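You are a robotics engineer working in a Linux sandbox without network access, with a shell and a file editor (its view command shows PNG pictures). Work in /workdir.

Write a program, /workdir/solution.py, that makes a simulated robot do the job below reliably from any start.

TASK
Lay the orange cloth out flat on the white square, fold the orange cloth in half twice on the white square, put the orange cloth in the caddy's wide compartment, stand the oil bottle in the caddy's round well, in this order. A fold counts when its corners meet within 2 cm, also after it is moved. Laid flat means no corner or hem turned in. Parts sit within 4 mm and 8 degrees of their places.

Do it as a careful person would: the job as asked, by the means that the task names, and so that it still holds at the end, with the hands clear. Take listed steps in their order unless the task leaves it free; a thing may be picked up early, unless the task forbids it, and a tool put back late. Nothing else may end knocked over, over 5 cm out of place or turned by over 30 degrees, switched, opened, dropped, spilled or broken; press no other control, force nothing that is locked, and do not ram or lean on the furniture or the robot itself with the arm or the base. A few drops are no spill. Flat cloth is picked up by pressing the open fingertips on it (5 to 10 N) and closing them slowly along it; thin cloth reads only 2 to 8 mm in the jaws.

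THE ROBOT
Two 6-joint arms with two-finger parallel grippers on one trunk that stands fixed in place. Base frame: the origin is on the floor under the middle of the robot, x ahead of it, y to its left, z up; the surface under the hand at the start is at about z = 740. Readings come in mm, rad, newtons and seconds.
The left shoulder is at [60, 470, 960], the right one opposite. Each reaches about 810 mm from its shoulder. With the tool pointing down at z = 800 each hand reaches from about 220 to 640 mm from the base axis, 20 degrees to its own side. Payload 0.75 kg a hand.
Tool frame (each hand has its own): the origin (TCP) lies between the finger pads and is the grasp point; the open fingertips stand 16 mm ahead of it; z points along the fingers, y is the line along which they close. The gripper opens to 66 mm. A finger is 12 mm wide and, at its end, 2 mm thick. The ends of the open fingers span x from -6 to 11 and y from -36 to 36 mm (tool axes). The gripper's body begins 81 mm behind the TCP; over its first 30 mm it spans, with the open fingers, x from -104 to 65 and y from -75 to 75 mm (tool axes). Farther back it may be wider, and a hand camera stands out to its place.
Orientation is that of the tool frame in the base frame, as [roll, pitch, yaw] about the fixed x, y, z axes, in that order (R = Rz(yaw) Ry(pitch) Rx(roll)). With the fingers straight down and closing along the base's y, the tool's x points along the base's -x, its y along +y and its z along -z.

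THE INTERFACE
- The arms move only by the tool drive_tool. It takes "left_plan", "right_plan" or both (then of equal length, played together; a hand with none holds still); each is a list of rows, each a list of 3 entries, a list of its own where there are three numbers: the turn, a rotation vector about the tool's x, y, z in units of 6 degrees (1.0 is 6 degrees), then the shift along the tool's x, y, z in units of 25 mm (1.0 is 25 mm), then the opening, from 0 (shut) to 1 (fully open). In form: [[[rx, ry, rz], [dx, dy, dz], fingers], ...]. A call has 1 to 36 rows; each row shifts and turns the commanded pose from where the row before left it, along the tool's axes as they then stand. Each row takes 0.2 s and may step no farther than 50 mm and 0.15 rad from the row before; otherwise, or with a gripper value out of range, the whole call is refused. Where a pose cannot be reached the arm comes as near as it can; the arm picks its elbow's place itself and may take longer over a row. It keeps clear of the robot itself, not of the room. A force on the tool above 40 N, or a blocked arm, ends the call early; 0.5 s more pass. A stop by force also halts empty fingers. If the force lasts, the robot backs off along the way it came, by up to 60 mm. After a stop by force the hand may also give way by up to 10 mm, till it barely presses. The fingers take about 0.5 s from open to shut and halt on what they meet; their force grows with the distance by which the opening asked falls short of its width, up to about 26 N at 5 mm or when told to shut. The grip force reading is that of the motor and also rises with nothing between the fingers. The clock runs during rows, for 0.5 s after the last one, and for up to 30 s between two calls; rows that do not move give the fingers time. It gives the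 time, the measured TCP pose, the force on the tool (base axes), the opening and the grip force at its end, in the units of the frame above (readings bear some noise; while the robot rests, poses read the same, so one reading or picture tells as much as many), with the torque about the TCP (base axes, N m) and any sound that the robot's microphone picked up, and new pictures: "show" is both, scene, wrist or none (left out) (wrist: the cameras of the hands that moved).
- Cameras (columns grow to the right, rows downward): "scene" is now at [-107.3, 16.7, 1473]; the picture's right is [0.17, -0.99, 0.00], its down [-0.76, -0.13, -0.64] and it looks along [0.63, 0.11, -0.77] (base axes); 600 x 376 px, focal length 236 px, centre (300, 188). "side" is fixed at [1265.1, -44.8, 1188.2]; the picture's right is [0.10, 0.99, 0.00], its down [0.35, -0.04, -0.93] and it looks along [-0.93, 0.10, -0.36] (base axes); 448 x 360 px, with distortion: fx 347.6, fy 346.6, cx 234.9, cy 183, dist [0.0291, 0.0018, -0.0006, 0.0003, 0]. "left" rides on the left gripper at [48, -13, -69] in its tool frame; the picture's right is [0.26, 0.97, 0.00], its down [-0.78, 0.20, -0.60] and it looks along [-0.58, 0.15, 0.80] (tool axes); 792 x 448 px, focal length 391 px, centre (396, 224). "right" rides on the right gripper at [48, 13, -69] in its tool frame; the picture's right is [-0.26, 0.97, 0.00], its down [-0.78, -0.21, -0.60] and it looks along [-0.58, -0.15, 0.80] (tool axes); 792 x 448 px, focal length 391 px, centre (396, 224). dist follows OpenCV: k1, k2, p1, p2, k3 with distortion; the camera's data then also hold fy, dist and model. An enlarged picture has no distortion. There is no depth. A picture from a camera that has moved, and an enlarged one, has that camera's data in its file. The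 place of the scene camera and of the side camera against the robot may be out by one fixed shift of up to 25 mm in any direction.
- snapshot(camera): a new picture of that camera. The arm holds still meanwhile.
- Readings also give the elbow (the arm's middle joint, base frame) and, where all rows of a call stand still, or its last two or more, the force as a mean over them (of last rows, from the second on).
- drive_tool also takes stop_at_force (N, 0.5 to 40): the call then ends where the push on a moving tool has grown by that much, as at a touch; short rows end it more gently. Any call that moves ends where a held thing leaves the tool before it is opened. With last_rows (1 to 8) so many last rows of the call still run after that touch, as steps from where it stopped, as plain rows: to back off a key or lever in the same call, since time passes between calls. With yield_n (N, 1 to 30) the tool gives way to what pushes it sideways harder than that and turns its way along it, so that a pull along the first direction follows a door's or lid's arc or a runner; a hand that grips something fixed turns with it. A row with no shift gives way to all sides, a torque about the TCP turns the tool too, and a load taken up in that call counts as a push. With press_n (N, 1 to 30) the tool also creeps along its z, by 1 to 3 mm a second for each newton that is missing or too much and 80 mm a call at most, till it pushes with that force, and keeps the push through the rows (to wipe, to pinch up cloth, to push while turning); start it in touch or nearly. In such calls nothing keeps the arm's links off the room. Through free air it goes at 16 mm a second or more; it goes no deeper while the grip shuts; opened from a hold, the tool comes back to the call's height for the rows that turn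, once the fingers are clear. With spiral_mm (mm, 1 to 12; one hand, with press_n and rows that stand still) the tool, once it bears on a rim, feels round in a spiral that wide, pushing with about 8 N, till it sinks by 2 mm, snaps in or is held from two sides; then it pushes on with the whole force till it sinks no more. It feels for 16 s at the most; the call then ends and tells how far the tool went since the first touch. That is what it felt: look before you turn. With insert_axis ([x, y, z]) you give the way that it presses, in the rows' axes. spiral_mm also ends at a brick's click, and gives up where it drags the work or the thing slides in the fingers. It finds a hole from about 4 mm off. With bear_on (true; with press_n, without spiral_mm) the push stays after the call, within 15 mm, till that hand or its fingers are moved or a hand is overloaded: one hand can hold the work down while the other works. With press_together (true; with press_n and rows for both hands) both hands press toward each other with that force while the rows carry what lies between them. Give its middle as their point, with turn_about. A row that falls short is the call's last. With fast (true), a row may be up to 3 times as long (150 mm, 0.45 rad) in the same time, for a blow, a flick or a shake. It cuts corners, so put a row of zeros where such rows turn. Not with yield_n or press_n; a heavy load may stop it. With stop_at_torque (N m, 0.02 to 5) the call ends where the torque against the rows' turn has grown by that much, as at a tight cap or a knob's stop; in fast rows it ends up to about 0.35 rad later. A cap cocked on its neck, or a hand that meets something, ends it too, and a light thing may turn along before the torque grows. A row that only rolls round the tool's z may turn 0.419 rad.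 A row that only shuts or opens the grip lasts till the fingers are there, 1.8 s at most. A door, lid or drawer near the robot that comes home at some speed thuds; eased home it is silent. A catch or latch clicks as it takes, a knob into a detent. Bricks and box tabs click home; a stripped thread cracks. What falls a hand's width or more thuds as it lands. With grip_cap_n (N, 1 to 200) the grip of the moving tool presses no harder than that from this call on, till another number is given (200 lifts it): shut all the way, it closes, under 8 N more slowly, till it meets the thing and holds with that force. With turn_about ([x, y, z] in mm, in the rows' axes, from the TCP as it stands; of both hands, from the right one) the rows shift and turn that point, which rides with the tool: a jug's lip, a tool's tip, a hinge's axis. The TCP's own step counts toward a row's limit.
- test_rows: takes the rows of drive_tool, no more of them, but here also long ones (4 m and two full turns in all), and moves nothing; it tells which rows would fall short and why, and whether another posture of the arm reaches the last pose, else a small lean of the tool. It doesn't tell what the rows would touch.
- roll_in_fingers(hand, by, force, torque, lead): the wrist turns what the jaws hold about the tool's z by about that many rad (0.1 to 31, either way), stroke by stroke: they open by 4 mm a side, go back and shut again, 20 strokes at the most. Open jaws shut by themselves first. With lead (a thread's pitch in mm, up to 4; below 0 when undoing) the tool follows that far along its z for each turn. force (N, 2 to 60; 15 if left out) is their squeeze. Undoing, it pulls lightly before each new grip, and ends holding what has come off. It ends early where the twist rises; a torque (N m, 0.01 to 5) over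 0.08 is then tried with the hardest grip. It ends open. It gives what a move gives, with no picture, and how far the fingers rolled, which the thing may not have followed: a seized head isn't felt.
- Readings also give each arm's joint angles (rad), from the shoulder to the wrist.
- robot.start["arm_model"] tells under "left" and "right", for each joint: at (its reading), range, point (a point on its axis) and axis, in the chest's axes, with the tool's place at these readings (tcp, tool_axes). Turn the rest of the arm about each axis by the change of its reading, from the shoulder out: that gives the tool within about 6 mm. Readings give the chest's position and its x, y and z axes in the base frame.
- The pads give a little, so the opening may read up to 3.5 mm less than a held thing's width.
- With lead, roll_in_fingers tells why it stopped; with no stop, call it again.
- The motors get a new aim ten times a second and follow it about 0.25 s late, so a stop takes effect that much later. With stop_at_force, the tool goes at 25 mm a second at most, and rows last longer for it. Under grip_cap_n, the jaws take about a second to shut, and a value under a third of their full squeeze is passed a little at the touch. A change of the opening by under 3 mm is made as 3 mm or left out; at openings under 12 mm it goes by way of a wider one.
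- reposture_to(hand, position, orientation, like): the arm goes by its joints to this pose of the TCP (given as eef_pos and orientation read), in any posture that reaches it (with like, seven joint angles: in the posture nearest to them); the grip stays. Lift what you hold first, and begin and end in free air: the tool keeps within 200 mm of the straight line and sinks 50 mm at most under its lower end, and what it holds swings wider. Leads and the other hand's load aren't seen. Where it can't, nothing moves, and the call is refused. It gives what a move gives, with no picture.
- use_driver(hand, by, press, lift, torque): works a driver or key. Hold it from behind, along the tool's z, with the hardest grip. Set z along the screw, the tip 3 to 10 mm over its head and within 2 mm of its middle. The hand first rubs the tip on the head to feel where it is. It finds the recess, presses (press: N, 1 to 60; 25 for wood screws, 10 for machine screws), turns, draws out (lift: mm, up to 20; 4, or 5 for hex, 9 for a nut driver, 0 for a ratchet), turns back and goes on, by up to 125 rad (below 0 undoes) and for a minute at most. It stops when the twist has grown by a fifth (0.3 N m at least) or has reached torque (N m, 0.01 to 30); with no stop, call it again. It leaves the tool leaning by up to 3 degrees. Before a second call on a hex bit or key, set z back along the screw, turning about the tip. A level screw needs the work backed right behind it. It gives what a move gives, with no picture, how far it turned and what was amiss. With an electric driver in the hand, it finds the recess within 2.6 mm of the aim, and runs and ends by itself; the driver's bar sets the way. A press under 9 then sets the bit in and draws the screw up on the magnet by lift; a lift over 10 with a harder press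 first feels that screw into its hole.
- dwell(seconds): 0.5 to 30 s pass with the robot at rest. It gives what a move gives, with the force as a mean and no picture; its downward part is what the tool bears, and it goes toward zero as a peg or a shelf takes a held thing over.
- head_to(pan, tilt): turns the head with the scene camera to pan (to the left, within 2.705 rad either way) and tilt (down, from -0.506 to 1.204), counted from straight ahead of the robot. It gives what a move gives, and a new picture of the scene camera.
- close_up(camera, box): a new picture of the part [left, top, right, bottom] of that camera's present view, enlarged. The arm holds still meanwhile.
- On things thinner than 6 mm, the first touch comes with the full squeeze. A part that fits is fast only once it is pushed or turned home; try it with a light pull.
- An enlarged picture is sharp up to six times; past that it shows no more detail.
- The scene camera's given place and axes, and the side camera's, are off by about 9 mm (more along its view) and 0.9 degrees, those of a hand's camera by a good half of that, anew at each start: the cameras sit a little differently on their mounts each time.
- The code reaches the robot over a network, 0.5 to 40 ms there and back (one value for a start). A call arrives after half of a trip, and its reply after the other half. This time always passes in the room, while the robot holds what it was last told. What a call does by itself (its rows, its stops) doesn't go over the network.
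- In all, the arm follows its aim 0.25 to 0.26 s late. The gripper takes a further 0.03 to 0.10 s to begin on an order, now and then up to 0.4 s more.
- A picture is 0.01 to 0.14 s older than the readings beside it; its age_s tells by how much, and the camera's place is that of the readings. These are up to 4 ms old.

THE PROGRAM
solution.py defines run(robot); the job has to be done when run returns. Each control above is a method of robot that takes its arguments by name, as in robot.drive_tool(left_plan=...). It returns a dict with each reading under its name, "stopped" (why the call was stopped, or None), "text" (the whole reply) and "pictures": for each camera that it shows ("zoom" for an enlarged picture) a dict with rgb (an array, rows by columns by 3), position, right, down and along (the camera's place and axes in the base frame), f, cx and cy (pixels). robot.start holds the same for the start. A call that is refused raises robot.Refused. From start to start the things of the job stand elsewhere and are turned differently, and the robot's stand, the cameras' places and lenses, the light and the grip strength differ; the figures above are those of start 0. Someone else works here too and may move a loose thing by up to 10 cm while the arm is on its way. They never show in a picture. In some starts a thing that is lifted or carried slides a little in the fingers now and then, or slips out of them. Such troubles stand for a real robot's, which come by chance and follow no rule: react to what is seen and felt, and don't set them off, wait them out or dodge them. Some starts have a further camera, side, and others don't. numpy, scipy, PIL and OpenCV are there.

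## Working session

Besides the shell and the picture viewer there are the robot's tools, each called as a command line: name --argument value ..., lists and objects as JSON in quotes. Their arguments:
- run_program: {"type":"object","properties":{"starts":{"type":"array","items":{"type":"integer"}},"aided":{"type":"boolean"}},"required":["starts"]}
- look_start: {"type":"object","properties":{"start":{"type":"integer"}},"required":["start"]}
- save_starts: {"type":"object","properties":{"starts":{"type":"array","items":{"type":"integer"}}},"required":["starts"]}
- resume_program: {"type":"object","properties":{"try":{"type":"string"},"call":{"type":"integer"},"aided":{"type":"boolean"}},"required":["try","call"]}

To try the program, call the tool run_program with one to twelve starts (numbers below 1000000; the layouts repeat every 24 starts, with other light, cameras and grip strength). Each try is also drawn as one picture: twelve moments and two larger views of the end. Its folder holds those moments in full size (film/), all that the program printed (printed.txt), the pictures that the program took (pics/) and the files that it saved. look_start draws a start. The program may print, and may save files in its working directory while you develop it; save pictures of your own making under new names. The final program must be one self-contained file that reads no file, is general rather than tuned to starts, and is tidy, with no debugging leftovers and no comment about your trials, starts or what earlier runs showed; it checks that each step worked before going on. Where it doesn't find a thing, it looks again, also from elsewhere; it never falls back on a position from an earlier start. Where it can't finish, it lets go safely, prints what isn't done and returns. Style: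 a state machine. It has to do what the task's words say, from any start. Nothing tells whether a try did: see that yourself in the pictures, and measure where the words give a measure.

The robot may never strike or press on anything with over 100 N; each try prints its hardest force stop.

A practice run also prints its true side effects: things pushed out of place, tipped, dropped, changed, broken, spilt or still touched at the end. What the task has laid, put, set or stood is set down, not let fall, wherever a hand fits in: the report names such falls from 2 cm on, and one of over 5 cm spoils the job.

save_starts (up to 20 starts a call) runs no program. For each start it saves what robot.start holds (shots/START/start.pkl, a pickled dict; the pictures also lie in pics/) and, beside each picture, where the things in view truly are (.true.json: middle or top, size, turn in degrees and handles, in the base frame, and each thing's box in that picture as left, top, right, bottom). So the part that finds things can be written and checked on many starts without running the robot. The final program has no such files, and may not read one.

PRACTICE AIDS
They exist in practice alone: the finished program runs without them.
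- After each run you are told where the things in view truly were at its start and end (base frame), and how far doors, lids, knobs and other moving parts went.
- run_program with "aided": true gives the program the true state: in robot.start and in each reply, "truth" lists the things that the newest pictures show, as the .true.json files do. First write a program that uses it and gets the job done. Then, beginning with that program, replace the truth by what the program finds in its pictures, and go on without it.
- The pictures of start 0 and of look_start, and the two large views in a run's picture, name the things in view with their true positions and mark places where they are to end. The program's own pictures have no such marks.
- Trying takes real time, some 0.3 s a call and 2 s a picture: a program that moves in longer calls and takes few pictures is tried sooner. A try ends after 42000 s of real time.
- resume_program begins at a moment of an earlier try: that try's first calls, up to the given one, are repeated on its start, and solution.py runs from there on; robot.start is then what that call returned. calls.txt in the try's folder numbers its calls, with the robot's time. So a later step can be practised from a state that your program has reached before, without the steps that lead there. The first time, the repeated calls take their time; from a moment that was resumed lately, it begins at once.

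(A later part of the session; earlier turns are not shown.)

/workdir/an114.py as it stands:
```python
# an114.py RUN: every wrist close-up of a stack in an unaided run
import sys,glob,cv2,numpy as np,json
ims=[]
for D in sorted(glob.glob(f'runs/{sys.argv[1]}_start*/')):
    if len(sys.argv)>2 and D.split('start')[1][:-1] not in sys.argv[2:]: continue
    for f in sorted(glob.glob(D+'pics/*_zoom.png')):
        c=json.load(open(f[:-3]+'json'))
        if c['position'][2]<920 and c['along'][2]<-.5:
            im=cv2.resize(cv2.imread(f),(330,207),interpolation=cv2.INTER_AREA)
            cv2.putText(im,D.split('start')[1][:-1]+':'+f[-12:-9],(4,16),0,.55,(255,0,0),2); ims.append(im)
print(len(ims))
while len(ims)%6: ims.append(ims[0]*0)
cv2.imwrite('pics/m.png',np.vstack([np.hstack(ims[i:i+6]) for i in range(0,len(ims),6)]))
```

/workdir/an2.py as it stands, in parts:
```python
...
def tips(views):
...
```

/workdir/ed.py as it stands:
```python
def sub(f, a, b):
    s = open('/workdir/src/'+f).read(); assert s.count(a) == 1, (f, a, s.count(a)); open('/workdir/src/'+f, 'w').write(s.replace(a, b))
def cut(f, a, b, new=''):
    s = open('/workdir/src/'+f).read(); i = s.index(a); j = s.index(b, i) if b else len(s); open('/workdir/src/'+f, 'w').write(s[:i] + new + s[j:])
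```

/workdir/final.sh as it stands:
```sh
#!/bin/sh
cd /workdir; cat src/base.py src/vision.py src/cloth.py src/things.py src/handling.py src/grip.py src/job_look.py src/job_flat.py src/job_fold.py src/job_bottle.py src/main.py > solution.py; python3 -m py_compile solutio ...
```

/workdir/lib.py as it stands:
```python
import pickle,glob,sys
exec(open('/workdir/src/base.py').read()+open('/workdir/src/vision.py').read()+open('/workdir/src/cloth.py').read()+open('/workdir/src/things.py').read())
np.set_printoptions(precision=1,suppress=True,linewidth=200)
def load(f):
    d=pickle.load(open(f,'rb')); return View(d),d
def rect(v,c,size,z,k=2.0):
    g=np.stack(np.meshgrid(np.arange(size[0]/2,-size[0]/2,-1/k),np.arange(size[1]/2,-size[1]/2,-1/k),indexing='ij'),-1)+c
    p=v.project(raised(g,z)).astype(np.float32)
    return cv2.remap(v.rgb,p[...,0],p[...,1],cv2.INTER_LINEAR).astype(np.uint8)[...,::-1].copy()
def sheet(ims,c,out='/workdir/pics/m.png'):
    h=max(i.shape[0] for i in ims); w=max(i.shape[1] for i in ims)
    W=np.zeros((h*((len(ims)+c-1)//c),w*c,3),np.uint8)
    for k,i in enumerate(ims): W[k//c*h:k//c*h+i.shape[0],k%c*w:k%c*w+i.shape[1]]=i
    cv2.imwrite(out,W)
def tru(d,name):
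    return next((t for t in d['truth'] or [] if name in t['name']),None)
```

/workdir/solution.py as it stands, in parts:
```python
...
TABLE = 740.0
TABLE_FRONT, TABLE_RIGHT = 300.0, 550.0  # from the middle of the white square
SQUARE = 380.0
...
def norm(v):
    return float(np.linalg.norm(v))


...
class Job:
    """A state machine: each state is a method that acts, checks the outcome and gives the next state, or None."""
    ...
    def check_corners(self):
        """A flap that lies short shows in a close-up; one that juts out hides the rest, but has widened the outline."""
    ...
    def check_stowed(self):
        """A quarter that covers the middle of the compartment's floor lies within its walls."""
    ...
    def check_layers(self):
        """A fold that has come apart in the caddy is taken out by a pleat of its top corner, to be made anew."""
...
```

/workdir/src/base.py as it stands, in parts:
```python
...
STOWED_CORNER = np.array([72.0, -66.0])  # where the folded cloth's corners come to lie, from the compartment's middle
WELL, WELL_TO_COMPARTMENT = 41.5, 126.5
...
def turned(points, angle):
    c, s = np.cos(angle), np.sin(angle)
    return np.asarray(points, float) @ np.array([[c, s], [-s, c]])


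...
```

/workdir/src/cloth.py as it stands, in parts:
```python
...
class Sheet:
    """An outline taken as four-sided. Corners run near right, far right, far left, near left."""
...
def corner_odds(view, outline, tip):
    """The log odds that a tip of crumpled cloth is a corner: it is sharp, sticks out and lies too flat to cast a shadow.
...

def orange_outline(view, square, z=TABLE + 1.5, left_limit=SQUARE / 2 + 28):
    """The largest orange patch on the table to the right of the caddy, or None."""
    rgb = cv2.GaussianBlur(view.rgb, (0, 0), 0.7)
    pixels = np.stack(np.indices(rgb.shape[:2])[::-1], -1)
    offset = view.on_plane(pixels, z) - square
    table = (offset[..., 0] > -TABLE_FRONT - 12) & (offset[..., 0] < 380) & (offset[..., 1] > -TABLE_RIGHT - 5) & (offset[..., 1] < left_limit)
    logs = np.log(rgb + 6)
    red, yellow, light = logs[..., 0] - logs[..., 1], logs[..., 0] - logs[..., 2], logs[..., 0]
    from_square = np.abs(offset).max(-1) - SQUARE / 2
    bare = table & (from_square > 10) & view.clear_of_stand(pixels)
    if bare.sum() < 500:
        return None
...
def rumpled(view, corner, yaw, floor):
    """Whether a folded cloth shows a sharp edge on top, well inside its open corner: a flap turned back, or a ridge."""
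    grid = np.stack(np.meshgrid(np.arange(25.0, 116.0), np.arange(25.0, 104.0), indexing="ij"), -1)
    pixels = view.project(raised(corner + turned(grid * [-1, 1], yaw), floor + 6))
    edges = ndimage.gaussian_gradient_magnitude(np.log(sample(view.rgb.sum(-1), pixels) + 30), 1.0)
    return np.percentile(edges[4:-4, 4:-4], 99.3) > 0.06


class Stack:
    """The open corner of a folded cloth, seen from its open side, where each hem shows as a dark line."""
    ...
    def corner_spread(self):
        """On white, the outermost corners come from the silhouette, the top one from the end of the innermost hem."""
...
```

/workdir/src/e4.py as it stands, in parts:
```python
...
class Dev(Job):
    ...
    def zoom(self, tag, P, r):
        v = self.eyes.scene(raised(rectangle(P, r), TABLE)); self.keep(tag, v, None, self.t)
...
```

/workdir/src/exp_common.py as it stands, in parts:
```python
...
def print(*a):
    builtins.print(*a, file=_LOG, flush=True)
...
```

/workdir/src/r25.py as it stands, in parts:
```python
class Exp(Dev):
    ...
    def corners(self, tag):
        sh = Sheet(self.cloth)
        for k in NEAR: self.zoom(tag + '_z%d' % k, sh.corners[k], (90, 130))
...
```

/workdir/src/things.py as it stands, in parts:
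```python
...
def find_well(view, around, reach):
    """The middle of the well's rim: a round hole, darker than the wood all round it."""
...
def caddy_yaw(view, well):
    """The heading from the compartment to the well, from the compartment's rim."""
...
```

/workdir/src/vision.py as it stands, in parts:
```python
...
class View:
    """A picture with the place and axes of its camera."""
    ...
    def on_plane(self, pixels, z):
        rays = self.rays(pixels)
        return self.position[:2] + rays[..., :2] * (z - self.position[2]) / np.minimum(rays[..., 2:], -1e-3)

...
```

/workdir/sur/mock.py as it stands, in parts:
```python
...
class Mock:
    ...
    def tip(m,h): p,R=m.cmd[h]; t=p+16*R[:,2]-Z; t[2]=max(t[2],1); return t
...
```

```bash
cd /workdir; cat > an119.py <<'E'
# an119.py RUN: for an unaided run, the program's own measures on its kept close-ups
from lib import *
import json
def pic(f):
    c=json.load(open(f[:-3]+'json')); c['rgb']=cv2.imread(f)[...,::-1]; return View(c)
SQ={}
for ks,S in (((0,7),(450,60)),((1,3,6,14,17,19,22),(500,10)),((2,9,16,20),(550,60)),((4,),(450,10)),((5,),(500,110)),((8,15,21),(400,10)),((10,12,18,23),(600,10)),((11,),(500,-90)),((13,),(550,10))):
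    for k in ks: SQ[k]=np.array(S,float)
for D in sorted(glob.glob(f'runs/{sys.argv[1]}_start*/')):
    s=int(D.split('start')[1][:-1]); S=SQ[s%24]; fs=sorted(glob.glob(D+'pics/*_zoom.png')); out=[]
    for i,f in enumerate(fs):
        c=json.load(open(f[:-3]+'json'))
        if not (c['position'][2]<920 and c['along'][2]<-.5): continue
        cv,v=pic(f),pic(fs[i-1])
        if c['position'][1]<S[1]+150:
            sh=Sheet(orange_outline(v,S)); mid=cv.on_plane(cv.size/2,740)-[-7,17]
            best=[Stack(cv,mid+[dx,dy],sh.yaw,740).corner_spread() for dx,dy in ((0,0),(5,-8),(0,-12))]
            out.append('sq%s~%.0f%s'%(f[-12:-9],np.median(best),' RUMPLED'*int(rumpled(v,sh.corners[1],sh.yaw,740))))
        else:
            w=find_well(v,S+[100,330],100); y=caddy_yaw(v,w)
            out.append('caddy%s%s'%(f[-12:-9],' RUMPLED'*int(rumpled(v,w+turned(STOWED_CORNER-[WELL_TO_COMPARTMENT,0],y),y,746))))
    print(s,' | '.join(out))
E
python3 an119.py 072
```

```text
216 sq149~23 | sq295~20 | caddy313
217 sq137~10 | caddy156
218 sq194~18 | caddy212
219 sq140~13 | caddy158
220 sq166~19 | caddy184
221 sq128~35 | sq226~31 | sq373~36 | caddy390 | sq569~29 | sq737~34 RUMPLED | caddy763 RUMPLED
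222 sq115~18 | caddy133
223 sq126~9 | caddy144
224 sq316~21 | sq674~27
225 sq113~11 | caddy131
226 sq138~15 | caddy156
227 sq245~9 | caddy263
```

```bash
cd /workdir; ./final.sh; mkdir -p old/v20; cp src/*.py old/v20/
cat > t1.py <<'E'
# drives the changed states on saved pictures
import json,types,cv2,numpy as np,solution as s
def pic(n,k):
    f=f'runs/072_start{n}/pics/{k:03d}_zoom.png'; c=json.load(open(f[:-3]+'json')); c['rgb']=cv2.imread(f)[...,::-1]; return s.View(c)
for n,S,q,z,c,cz in ((221,(500,110),733,737,760,763),(217,(500,10),134,137,153,156)):
  for t in (200.,1000.):
    J=s.Job.__new__(s.Job); J.square=np.array(S,float); J.spent=s.collections.Counter(); J.done=[True,False,False,False]
    J.arms=types.SimpleNamespace(last={'time_s':t}); J.park=lambda *a,**k:None; J.step_aside=lambda:None
    J.view=pic(n,q); J.cloth=s.orange_outline(J.view,J.square); J.lower_corner=s.Sheet(J.cloth).corners[1]
    J.look_beside=lambda *a:types.SimpleNamespace(corner_spread=lambda:10.,hem_spread=lambda:10.)
    a=J.check_corners().__name__; d=J.done[1]
    J.done=[True,True,False,False]; J.see_cloth=lambda:None; J.eyes=types.SimpleNamespace(scene=lambda p:pic(n,c)); J.well=None; J.bring=lambda *a:J.take_tip
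    print(n,t,a,d,J.check_stowed().__name__,J.check_layers().__name__,J.done)
E
python3 t1.py; awk 'length>140' solution.py | wc -l; grep -nE '#' solution.py | grep -vE '# -{5}' | cut -c1-170
```

```text
221 200.0 shake_out False check_layers take_tip [False, False, False, False]
221 1000.0 take_spine False check_layers take_bottle [True, False, True, False]
1
26:COMPLIANCE = np.array([0.0, 2.2, 3.0, 0.0, 12.0, 0.0]) / 1e6  # rad per N mm
34:TABLE_FRONT, TABLE_RIGHT = 300.0, 550.0  # from the middle of the white square
39:STOWED_CORNER = np.array([72.0, -66.0])  # where the folded cloth's corners come to lie, from the compartment's middle
702:        # Where a fold crosses a hem the outline is obtuse, so a sharper tip is likely one of the cloth's corners.
920:PRESS = 9.0  # newtons
921:GOOD_HOLD = 1.45  # what the jaws read at least with a pleat in them
923:CREEP = 1.4 * UP  # a row that doesn't move at all would wait for the fingers
1317:NEAR, FAR = (3, 0), (2, 1)  # the corners for the left and the right hand
1318:TIME_LIMIT, REFOLD_LIMIT = 1400.0, 900.0  # seconds
1319:CORNERS_MEET = (18.5, 18.5, 20.5, 23.5)  # how far apart they may look, at the first and at later folds
1320:TURNED_IN = 9.5  # a corner that looks cut off by more is folded
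1321:CURLED = {3: 4.3, 0: 6.0}  # a near corner that looks cut off by more points up
1323:          (0, 23, 9, 2.8), (-8, 22, 4, 2.0), (0, 28, 0, 2.0))  # place along the fold, depth, rise and thinnest hold
1343:        self.wear = np.zeros(4)  # how often each corner has been pinched
1514:        slack += 0.25 * np.clip(self.wear[list(FAR)].mean() - 1, 0, 1)  # one more lay would bring worn corners near
1787:            pinches[0].face_about()  # the left hand needs half a turn to the right for the second fold
1814:        stretch = max(norm(edge - SHOULDER["left"][:2]) - 707, 0.0)  # the longest reach swings the flap farther
1815:        flare = np.clip((sheet.corners[1] - sheet.corners[0]) @ along, -4.5, 5.5)  # the free corners are the ones to meet
1816:        allowance = np.array([3.4, 1.7] if norm(self.spine_end - start) > 282 else [8.9, -0.8])  # for a long or a short strip
Traceback (most recent call last):
  File "/workdir/t1.py", line 13, in <module>
    print(n,t,a,d,J.check_stowed().__name__,J.check_layers().__name__,J.done)
                  ~~~~~~~~~~~~~~^^
  File "/workdir/solution.py", line 1904, in check_stowed
    self.view = self.see_caddy()
                ~~~~~~~~~~~~~~^^
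  File "/workdir/solution.py", line 1477, in see_caddy
    view = self.eyes.scene(raised(rectangle(self.square + [20, 420], (520, 560)), CADDY_TOP))
  File "/workdir/t1.py", line 12, in <lambda>
    J.done=[True,True,False,False]; J.see_cloth=lambda:None; J.eyes=types.SimpleNamespace(scene=lambda p:pic(n,c)); J.well=None; J.bring=lambda *a:J.take_tip
                                                                                                         ~~~^^^^^
  File "/workdir/t1.py", line 4, in pic
    f=f'runs/072_start{n}/pics/{k:03d}_zoom.png'; c=json.load(open(f[:-3]+'json')); c['rgb']=cv2.imread(f)[...,::-1]; return s.View(c)
                                                              ~~~~^^^^^^^^^^^^^^^
FileNotFoundError: [Errno 2] No such file or directory: 'runs/072_start217/pics/153_zoom.json'
```

```bash
cd /workdir; ls runs/072_start217/pics/15*zoom.png; sed -i 's/134,137,153,156/134,137,'$(ls runs/072_start217/pics/*zoom.png | sed 's/.*pics\///; s/_zoom.png//' | awk '$1<156' | tail -1)',156/' t1.py; python3 t1.py; awk 'length>134{print FILENAME": "FNR": "$0}' src/{base,vision,cloth,things,handling,grip,job_look,job_flat,job_fold,job_bottle}.py
```

```text
runs/072_start217/pics/151_zoom.png
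runs/072_start217/pics/152_zoom.png
runs/072_start217/pics/156_zoom.png
runs/072_start217/pics/158_zoom.png
221 200.0 shake_out False check_layers take_tip [False, False, False, False]
221 1000.0 take_spine False check_layers take_bottle [True, False, True, False]
217 200.0 take_spine True check_layers take_bottle [True, True, True, False]
217 1000.0 take_spine True check_layers take_bottle [True, True, True, False]
src/cloth.py: 144:     beside = np.array([tip.place + run * turned(tip.inward, way * tip.angle / 2) + 3.5 * turned(tip.inward, way * (tip.angle + np.pi) / 2)
src/cloth.py: 159:     table = (offset[..., 0] > -TABLE_FRONT - 12) & (offset[..., 0] < 380) & (offset[..., 1] > -TABLE_RIGHT - 5) & (offset[..., 1] < left_limit)
src/job_flat.py: 232:                 value = liking - flaws[list(pair)].sum() - max(280 - norm(line), 0) / 20 - sum(0.2 * p.tilt + p.askew for p in pinches)
```

```bash
cd /workdir; python3 - <<'E'
from ed import *
sub('cloth.py','''    beside = np.array([tip.place + run * turned(tip.inward, way * tip.angle / 2) + 3.5 * turned(tip.inward, way * (tip.angle + np.pi) / 2)
                       for run''','''    beside = np.array([tip.place + run * turned(tip.inward, way * tip.angle / 2)
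                       + 3.5 * turned(tip.inward, way * (tip.angle + np.pi) / 2)
                       for run''')
sub('cloth.py','''    table = (offset[..., 0] > -TABLE_FRONT - 12) & (offset[..., 0] < 380) & (offset[..., 1] > -TABLE_RIGHT - 5) & (offset[..., 1] < left_limit)
''','''    table = np.all((offset > [-TABLE_FRONT - 12, -TABLE_RIGHT - 5]) & (offset < [380, SQUARE / 2 + 28]), -1)
''')
sub('cloth.py','''def orange_outline(view, square, z=TABLE + 1.5, left_limit=SQUARE / 2 + 28):
    """The largest orange patch on the table to the right of the caddy, or None."""
    rgb = cv2.GaussianBlur(view.rgb, (0, 0), 0.7)
''','''def orange_outline(view, square):
    """The largest orange patch on the table to the right of the caddy, or None."""
    rgb, z = cv2.GaussianBlur(view.rgb, (0, 0), 0.7), TABLE + 1.5
''')
sub('job_flat.py','''                value = liking - flaws[list(pair)].sum() - max(280 - norm(line), 0) / 20 - sum(0.2 * p.tilt + p.askew for p in pinches)
''','''                value = liking - flaws[list(pair)].sum() - max(280 - norm(line), 0) / 20
                value -= sum(0.2 * p.tilt + p.askew for p in pinches)
''')
E
./final.sh; grep -n 'orange_outline(' solution.py; python3 t1.py; python3 - <<'E'
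import ast,re,collections
src=open('/workdir/solution.py').read(); t=ast.parse(src)
names=[n.name for n in ast.walk(t) if isinstance(n,(ast.FunctionDef,ast.ClassDef))]
names+=[x.id for n in t.body if isinstance(n,ast.Assign) for tg in n.targets for x in ast.walk(tg) if isinstance(x,ast.Name)]
names+=['collections','copy','itertools','re','optimize','Rotation']
print('unused:',[n for n in names if len(re.findall(r'\b'+n+r'\b',src))<2])
attrs=collections.Counter((n.attr,type(n.ctx).__name__) for n in ast.walk(t) if isinstance(n,ast.Attribute))
print('set, never read:',[a for a,c in attrs if c=='Store' and (a,'Load') not in attrs])
E
python3 - <<'E'
import importlib.util,json,cv2,numpy as np,glob
def mod(p):
    s=importlib.util.spec_from_file_location('m',p); m=importlib.util.module_from_spec(s); s.loader.exec_module(m); return m
a,b=mod('/workdir/old/v19/final_072.py'),mod('/workdir/solution.py'); n=0
for f in sorted(glob.glob('/workdir/runs/072_start219/pics/*zoom.png'))[2:24]:
    c=json.load(open(f[:-3]+'json')); c['rgb']=cv2.imread(f)[...,::-1]; o=[m.orange_outline(m.View(c),np.array([500.,10])) for m in (a,b)]
    assert (o[0] is None)==(o[1] is None) and (o[0] is None or np.array_equal(o[0].points,o[1].points)); n+=1
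    if o[0] is not None and o[0].tips: assert abs(a.corner_odds(a.View(c),o[0],o[0].tips[0])-b.corner_odds(b.View(c),o[1],o[1].tips[0]))<1e-9
print('same outlines',n)
E
cp src/*.py old/v20/; cp solution.py old/v20/final_073.py; timeout 120 python3 sur/mock.py 3 flat 2>&1 | tail -3
```

```text
725:def orange_outline(view, square):
1440:        outline = orange_outline(self.eyes.scene(raised(zone, TABLE)), self.square)
1445:            outline = orange_outline(self.view, self.square) or outline
1626:            self.cloth = orange_outline(self.look_down(hand, self.square + offset, 0.0, TABLE + 300, 0.55), self.square)
221 200.0 shake_out False check_layers take_tip [False, False, False, False]
221 1000.0 take_spine False check_layers take_bottle [True, False, True, False]
217 200.0 take_spine True check_layers take_bottle [True, True, True, False]
217 1000.0 take_spine True check_layers take_bottle [True, True, True, False]
unused: []
set, never read: []
same outlines 22
```

run_program --starts '[228,229,230,231,232,233,234,235,236,237,238,239]'

```text
start 228: the program ran to its end; ended at 488 s after 291 calls; force stops 0; side effects: none; picture: runs/073_start228/film.png
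truly, at the start (base frame, mm): orange cloth middle [587.0, -316.0, 760.0], its own corners [[631.0, -327.0, 741.0], [594.0, -217.0, 741.0], [642.0, -306.0, 763.0], [489.0, -402.0, 741.0]], 22% lying open; white square top [600.0, 10.0, 740.0], turned -90.0 degrees; caddy's wide compartment top [575.0, 340.0, 746.0], turned -90.0 degrees; brown oil bottle middle [567.0, 528.0, 797.0], turned -84.0 degrees
truly, at the end (base frame, mm): orange cloth middle [575.0, 337.0, 750.0], its own corners [[641.0, 268.0, 758.0], [643.0, 278.0, 752.0], [645.0, 253.0, 749.0], [644.0, 251.0, 755.0]], 28% lying open; white square top [600.0, 10.0, 740.0], turned -90.0 degrees; caddy's wide compartment top [575.0, 340.0, 746.0], turned -90.0 degrees; brown oil bottle middle [702.0, 340.0, 803.0], turned -101.0 degrees

start 229: the program ran to its end; ended at 651 s after 380 calls; force stops 0; side effects: none; picture: runs/073_start229/film.png
truly, at the start (base frame, mm): orange cloth middle [493.0, -355.0, 760.0], its own corners [[526.0, -351.0, 741.0], [468.0, -251.0, 741.0], [531.0, -281.0, 757.0], [457.0, -427.0, 773.0]], 24% lying open; white square top [550.0, 10.0, 740.0], turned -90.0 degrees; caddy's wide compartment top [525.0, 340.0, 746.0], turned -90.0 degrees; brown oil bottle middle [532.0, 503.0, 797.0], turned -74.0 degrees; wooden care caddy middle [550.0, 340.0, 760.0], turned -90.0 degrees
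truly, at the end (base frame, mm): orange cloth middle [521.0, 335.0, 750.0], its own corners [[590.0, 255.0, 751.0], [596.0, 271.0, 755.0], [585.0, 257.0, 747.0], [590.0, 260.0, 752.0]], 27% lying open; white square top [550.0, 10.0, 740.0], turned -90.0 degrees; caddy's wide compartment top [524.0, 340.0, 746.0], turned -90.0 degrees; brown oil bottle middle [652.0, 341.0, 803.0], turned -91.0 degrees

start 230: the program ran to its end; ended at 249 s after 149 calls; force stops 0; side effects: none; picture: runs/073_start230/film.png
truly, at the start (base frame, mm): orange cloth middle [504.0, -298.0, 760.0], its own corners [[549.0, -288.0, 741.0], [474.0, -231.0, 741.0], [510.0, -263.0, 827.0], [447.0, -435.0, 742.0]], 25% lying open; white square top [500.0, 10.0, 740.0], turned -90.0 degrees; caddy's wide compartment top [475.0, 340.0, 746.0], turned -90.0 degrees; brown oil bottle middle [491.0, 498.0, 797.0], turned -75.0 degrees; wooden care caddy middle [500.0, 340.0, 760.0], turned -90.0 degrees
truly, at the end (base frame, mm): orange cloth middle [476.0, 342.0, 750.0], its own corners [[555.0, 278.0, 747.0], [549.0, 273.0, 754.0], [549.0, 268.0, 750.0], [557.0, 277.0, 753.0]], 26% lying open; white square top [500.0, 10.0, 740.0], turned -90.0 degrees; caddy's wide compartment top [475.0, 340.0, 746.0], turned -90.0 degrees; brown oil bottle middle [602.0, 341.0, 803.0], turned -92.0 degrees

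start 231: the program ran to its end; ended at 277 s after 171 calls; force stops 0; side effects: none; picture: runs/073_start231/film.png
truly, at the start (base frame, mm): orange cloth middle [441.0, -340.0, 759.0], its own corners [[483.0, -342.0, 741.0], [428.0, -242.0, 741.0], [504.0, -328.0, 779.0], [363.0, -446.0, 741.0]], 21% lying open; white square top [400.0, 10.0, 740.0], turned -90.0 degrees; caddy's wide compartment top [375.0, 340.0, 746.0], turned -90.0 degrees; brown oil bottle middle [386.0, 507.0, 797.0], turned -117.0 degrees; wooden care caddy middle [400.0, 340.0, 760.0], turned -90.0 degrees
truly, at the end (base frame, mm): orange cloth middle [376.0, 336.0, 750.0], its own corners [[450.0, 263.0, 749.0], [450.0, 265.0, 747.0], [453.0, 266.0, 754.0], [450.0, 264.0, 753.0]], 26% lying open; white square top [400.0, 10.0, 740.0], turned -90.0 degrees; caddy's wide compartment top [375.0, 340.0, 746.0], turned -90.0 degrees; brown oil bottle middle [502.0, 340.0, 803.0], turned -140.0 degrees; wooden care caddy middle [400.0, 340.0, 760.0], turned -90.0 degrees

start 232: the program ran to its end; ended at 262 s after 154 calls; force stops 0; side effects: none; picture: runs/073_start232/film.png
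truly, at the start (base frame, mm): orange cloth middle [589.0, -334.0, 760.0], its own corners [[631.0, -364.0, 741.0], [603.0, -247.0, 741.0], [615.0, -323.0, 783.0], [540.0, -448.0, 741.0]], 23% lying open; white square top [550.0, 60.0, 740.0], turned -90.0 degrees; caddy's wide compartment top [525.0, 390.0, 746.0], turned -90.0 degrees; brown oil bottle middle [527.0, 564.0, 797.0], turned -109.0 degrees
truly, at the end (base frame, mm): orange cloth middle [530.0, 392.0, 750.0], its own corners [[591.0, 308.0, 754.0], [593.0, 314.0, 754.0], [597.0, 313.0, 747.0], [596.0, 311.0, 754.0]], 27% lying open; white square top [550.0, 60.0, 740.0], turned -90.0 degrees; caddy's wide compartment top [524.0, 390.0, 746.0], turned -90.0 degrees; brown oil bottle middle [652.0, 391.0, 803.0], turned -129.0 degrees

start 233: the program ran to its end; ended at 227 s after 137 calls; force stops 0; side effects: none; picture: runs/073_start233/film.png
truly, at the start (base frame, mm): orange cloth middle [538.0, -324.0, 764.0], its own corners [[587.0, -335.0, 741.0], [550.0, -237.0, 742.0], [578.0, -316.0, 785.0], [541.0, -432.0, 741.0]], 20% lying open; white square top [500.0, 10.0, 740.0], turned -90.0 degrees; caddy's wide compartment top [475.0, 340.0, 746.0], turned -90.0 degrees; brown oil bottle middle [453.0, 524.0, 797.0], turned -104.0 degrees
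truly, at the end (base frame, mm): orange cloth middle [478.0, 340.0, 750.0], its own corners [[549.0, 267.0, 747.0], [548.0, 264.0, 749.0], [549.0, 265.0, 750.0], [549.0, 266.0, 757.0]], 26% lying open; white square top [500.0, 10.0, 740.0], turned -90.0 degrees; caddy's wide compartment top [475.0, 340.0, 746.0], turned -90.0 degrees; brown oil bottle middle [603.0, 340.0, 803.0], turned -129.0 degrees

start 234: the program ran to its end; ended at 401 s after 240 calls; force stops 0; side effects: none; picture: runs/073_start234/film.png
truly, at the start (base frame, mm): orange cloth middle [565.0, -333.0, 758.0], its own corners [[610.0, -333.0, 741.0], [553.0, -245.0, 741.0], [634.0, -325.0, 766.0], [493.0, -448.0, 741.0]], 23% lying open; white square top [600.0, 10.0, 740.0], turned -90.0 degrees; caddy's wide compartment top [575.0, 340.0, 746.0], turned -90.0 degrees; brown oil bottle middle [567.0, 513.0, 797.0], turned -103.0 degrees; wooden care caddy middle [600.0, 340.0, 760.0], turned -90.0 degrees
truly, at the end (base frame, mm): orange cloth middle [571.0, 354.0, 750.0], its own corners [[636.0, 276.0, 754.0], [643.0, 278.0, 753.0], [647.0, 281.0, 752.0], [637.0, 279.0, 747.0]], 26% lying open; white square top [600.0, 10.0, 740.0], turned -90.0 degrees; caddy's wide compartment top [575.0, 340.0, 746.0], turned -90.0 degrees; brown oil bottle middle [703.0, 339.0, 803.0], turned -121.0 degrees

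start 235: the program ran to its end; ended at 220 s after 133 calls; force stops 0; side effects: none; picture: runs/073_start235/film.png
truly, at the start (base frame, mm): orange cloth middle [531.0, -298.0, 762.0], its own corners [[578.0, -292.0, 741.0], [515.0, -211.0, 741.0], [568.0, -253.0, 747.0], [506.0, -415.0, 741.0]], 23% lying open; white square top [500.0, 10.0, 740.0], turned -90.0 degrees; caddy's wide compartment top [475.0, 340.0, 746.0], turned -90.0 degrees; brown oil bottle middle [506.0, 515.0, 797.0], turned -98.0 degrees; wooden care caddy middle [500.0, 340.0, 760.0], turned -90.0 degrees
truly, at the end (base frame, mm): orange cloth middle [472.0, 343.0, 750.0], its own corners [[545.0, 271.0, 758.0], [539.0, 265.0, 750.0], [538.0, 265.0, 748.0], [536.0, 265.0, 747.0]], 26% lying open; white square top [500.0, 10.0, 740.0], turned -90.0 degrees; caddy's wide compartment top [474.0, 340.0, 746.0], turned -90.0 degrees; brown oil bottle middle [602.0, 340.0, 803.0], turned -117.0 degrees

start 236: the program ran to its end; ended at 235 s after 144 calls; force stops 0; side effects: none; picture: runs/073_start236/film.png
truly, at the start (base frame, mm): orange cloth middle [537.0, -344.0, 764.0], its own corners [[583.0, -349.0, 741.0], [553.0, -247.0, 741.0], [600.0, -309.0, 781.0], [504.0, -446.0, 741.0]], 20% lying open; white square top [550.0, 60.0, 740.0], turned -90.0 degrees; caddy's wide compartment top [525.0, 390.0, 746.0], turned -90.0 degrees; brown oil bottle middle [501.0, 539.0, 797.0], turned -88.0 degrees; wooden care caddy middle [550.0, 390.0, 760.0], turned -90.0 degrees
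truly, at the end (base frame, mm): orange cloth middle [521.0, 400.0, 750.0], its own corners [[589.0, 320.0, 753.0], [592.0, 324.0, 748.0], [592.0, 327.0, 747.0], [591.0, 328.0, 754.0]], 26% lying open; white square top [550.0, 60.0, 740.0], turned -90.0 degrees; caddy's wide compartment top [525.0, 390.0, 746.0], turned -90.0 degrees; brown oil bottle middle [652.0, 390.0, 803.0], turned -103.0 degrees

start 237: the program ran to its end; ended at 387 s after 243 calls; force stops 0; side effects: none; picture: runs/073_start237/film.png
truly, at the start (base frame, mm): orange cloth middle [429.0, -349.0, 761.0], its own corners [[471.0, -359.0, 741.0], [425.0, -254.0, 741.0], [488.0, -318.0, 756.0], [384.0, -457.0, 743.0]], 19% lying open; white square top [400.0, 10.0, 740.0], turned -90.0 degrees; caddy's wide compartment top [375.0, 340.0, 746.0], turned -90.0 degrees; brown oil bottle middle [368.0, 504.0, 797.0], turned -94.0 degrees; wooden care caddy middle [400.0, 340.0, 760.0], turned -90.0 degrees
truly, at the end (base frame, mm): orange cloth middle [377.0, 336.0, 751.0], its own corners [[426.0, 267.0, 755.0], [426.0, 257.0, 752.0], [459.0, 278.0, 758.0], [454.0, 267.0, 754.0]], 26% lying open; white square top [400.0, 10.0, 740.0], turned -90.0 degrees; caddy's wide compartment top [375.0, 340.0, 746.0], turned -90.0 degrees; brown oil bottle middle [501.0, 339.0, 803.0], turned -118.0 degrees; wooden care caddy middle [400.0, 340.0, 760.0], turned -90.0 degrees

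start 238: the program ran to its end; ended at 281 s after 173 calls; force stops 0; side effects: none; picture: runs/073_start238/film.png
truly, at the start (base frame, mm): orange cloth middle [500.0, -410.0, 763.0], its own corners [[546.0, -429.0, 741.0], [493.0, -331.0, 741.0], [545.0, -390.0, 782.0], [485.0, -514.0, 741.0]], 20% lying open; white square top [500.0, 10.0, 740.0], turned -90.0 degrees; caddy's wide compartment top [475.0, 340.0, 746.0], turned -90.0 degrees; brown oil bottle middle [510.0, 513.0, 797.0], turned -81.0 degrees
truly, at the end (base frame, mm): orange cloth middle [473.0, 345.0, 750.0], its own corners [[547.0, 278.0, 747.0], [544.0, 276.0, 753.0], [541.0, 267.0, 751.0], [550.0, 272.0, 747.0]], 27% lying open; white square top [500.0, 10.0, 740.0], turned -90.0 degrees; caddy's wide compartment top [475.0, 340.0, 746.0], turned -90.0 degrees; brown oil bottle middle [603.0, 339.0, 803.0], turned -101.0 degrees

start 239: the program ran to its end; ended at 391 s after 240 calls; force stops 0; side effects: none; picture: runs/073_start239/film.png
truly, at the start (base frame, mm): orange cloth middle [555.0, -325.0, 757.0], its own corners [[602.0, -328.0, 741.0], [532.0, -244.0, 741.0], [492.0, -267.0, 744.0], [532.0, -482.0, 741.0]], 27% lying open; white square top [600.0, 10.0, 740.0], turned -90.0 degrees; caddy's wide compartment top [575.0, 340.0, 746.0], turned -90.0 degrees; brown oil bottle middle [587.0, 497.0, 797.0], turned -94.0 degrees
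truly, at the end (base frame, mm): orange cloth middle [575.0, 344.0, 750.0], its own corners [[645.0, 269.0, 753.0], [639.0, 261.0, 753.0], [641.0, 262.0, 752.0], [640.0, 265.0, 747.0]], 26% lying open; white square top [600.0, 10.0, 740.0], turned -90.0 degrees; caddy's wide compartment top [575.0, 340.0, 746.0], turned -90.0 degrees; brown oil bottle middle [702.0, 340.0, 803.0], turned -102.0 degrees
```

```bash
cd /workdir; cmp solution.py old/v20/final_073.py && echo same; cat > an120.py <<'E'
import numpy as np
D={228:[[641,268,758],[643,278,752],[645,253,749],[644,251,755]],229:[[590,255,751],[596,271,755],[585,257,747],[590,260,752]],230:[[555,278,747],[549,273,754],[549,268,750],[557,277,753]],231:[[450,263,749],[450,265,747],[453,266,754],[450,264,753]],232:[[591,308,754],[593,314,754],[597,313,747],[596,311,754]],233:[[549,267,747],[548,264,749],[549,265,750],[549,266,757]],234:[[636,276,754],[643,278,753],[647,281,752],[637,279,747]],235:[[545,271,758],[539,265,750],[538,265,748],[536,265,747]],236:[[589,320,753],[592,324,748],[592,327,747],[591,328,754]],237:[[426,267,755],[426,257,752],[459,278,758],[454,267,754]],238:[[547,278,747],[544,276,753],[541,267,751],[550,272,747]],239:[[645,269,753],[639,261,753],[641,262,752],[640,265,747]]}
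for k,C in D.items():
    C=np.array(C,float); print(k,round(max(np.linalg.norm(a-b) for a in C for b in C),1))
E
python3 an120.py; cat runs/073_start*/printed.txt; python3 zq.py 073; cp pics/m.png pics/m_q.png; python3 an114.py 073; cp pics/m.png pics/m_close.png; python3 an119.py 073
```

```text
same
228 27.2
229 19.5
230 12.4
231 7.7
232 10.5
233 10.0
234 12.2
235 15.4
236 9.7
237 39.6
238 13.2
239 10.0
27
228 sq135~24 | sq290~16 | caddy308
229 sq160~20 | sq252~20 | sq386~21 | caddy403
230 sq134~18 | caddy152
231 sq159~12 | caddy177
232 sq129~12 | caddy158
233 sq120~11 | caddy138
234 sq234~13 | caddy252
235 sq116~20 | caddy134
236 sq128~17 | caddy146
237 sq227~14 | caddy255
238 sq160~11 | caddy178
239 sq234~10 | caddy252
```

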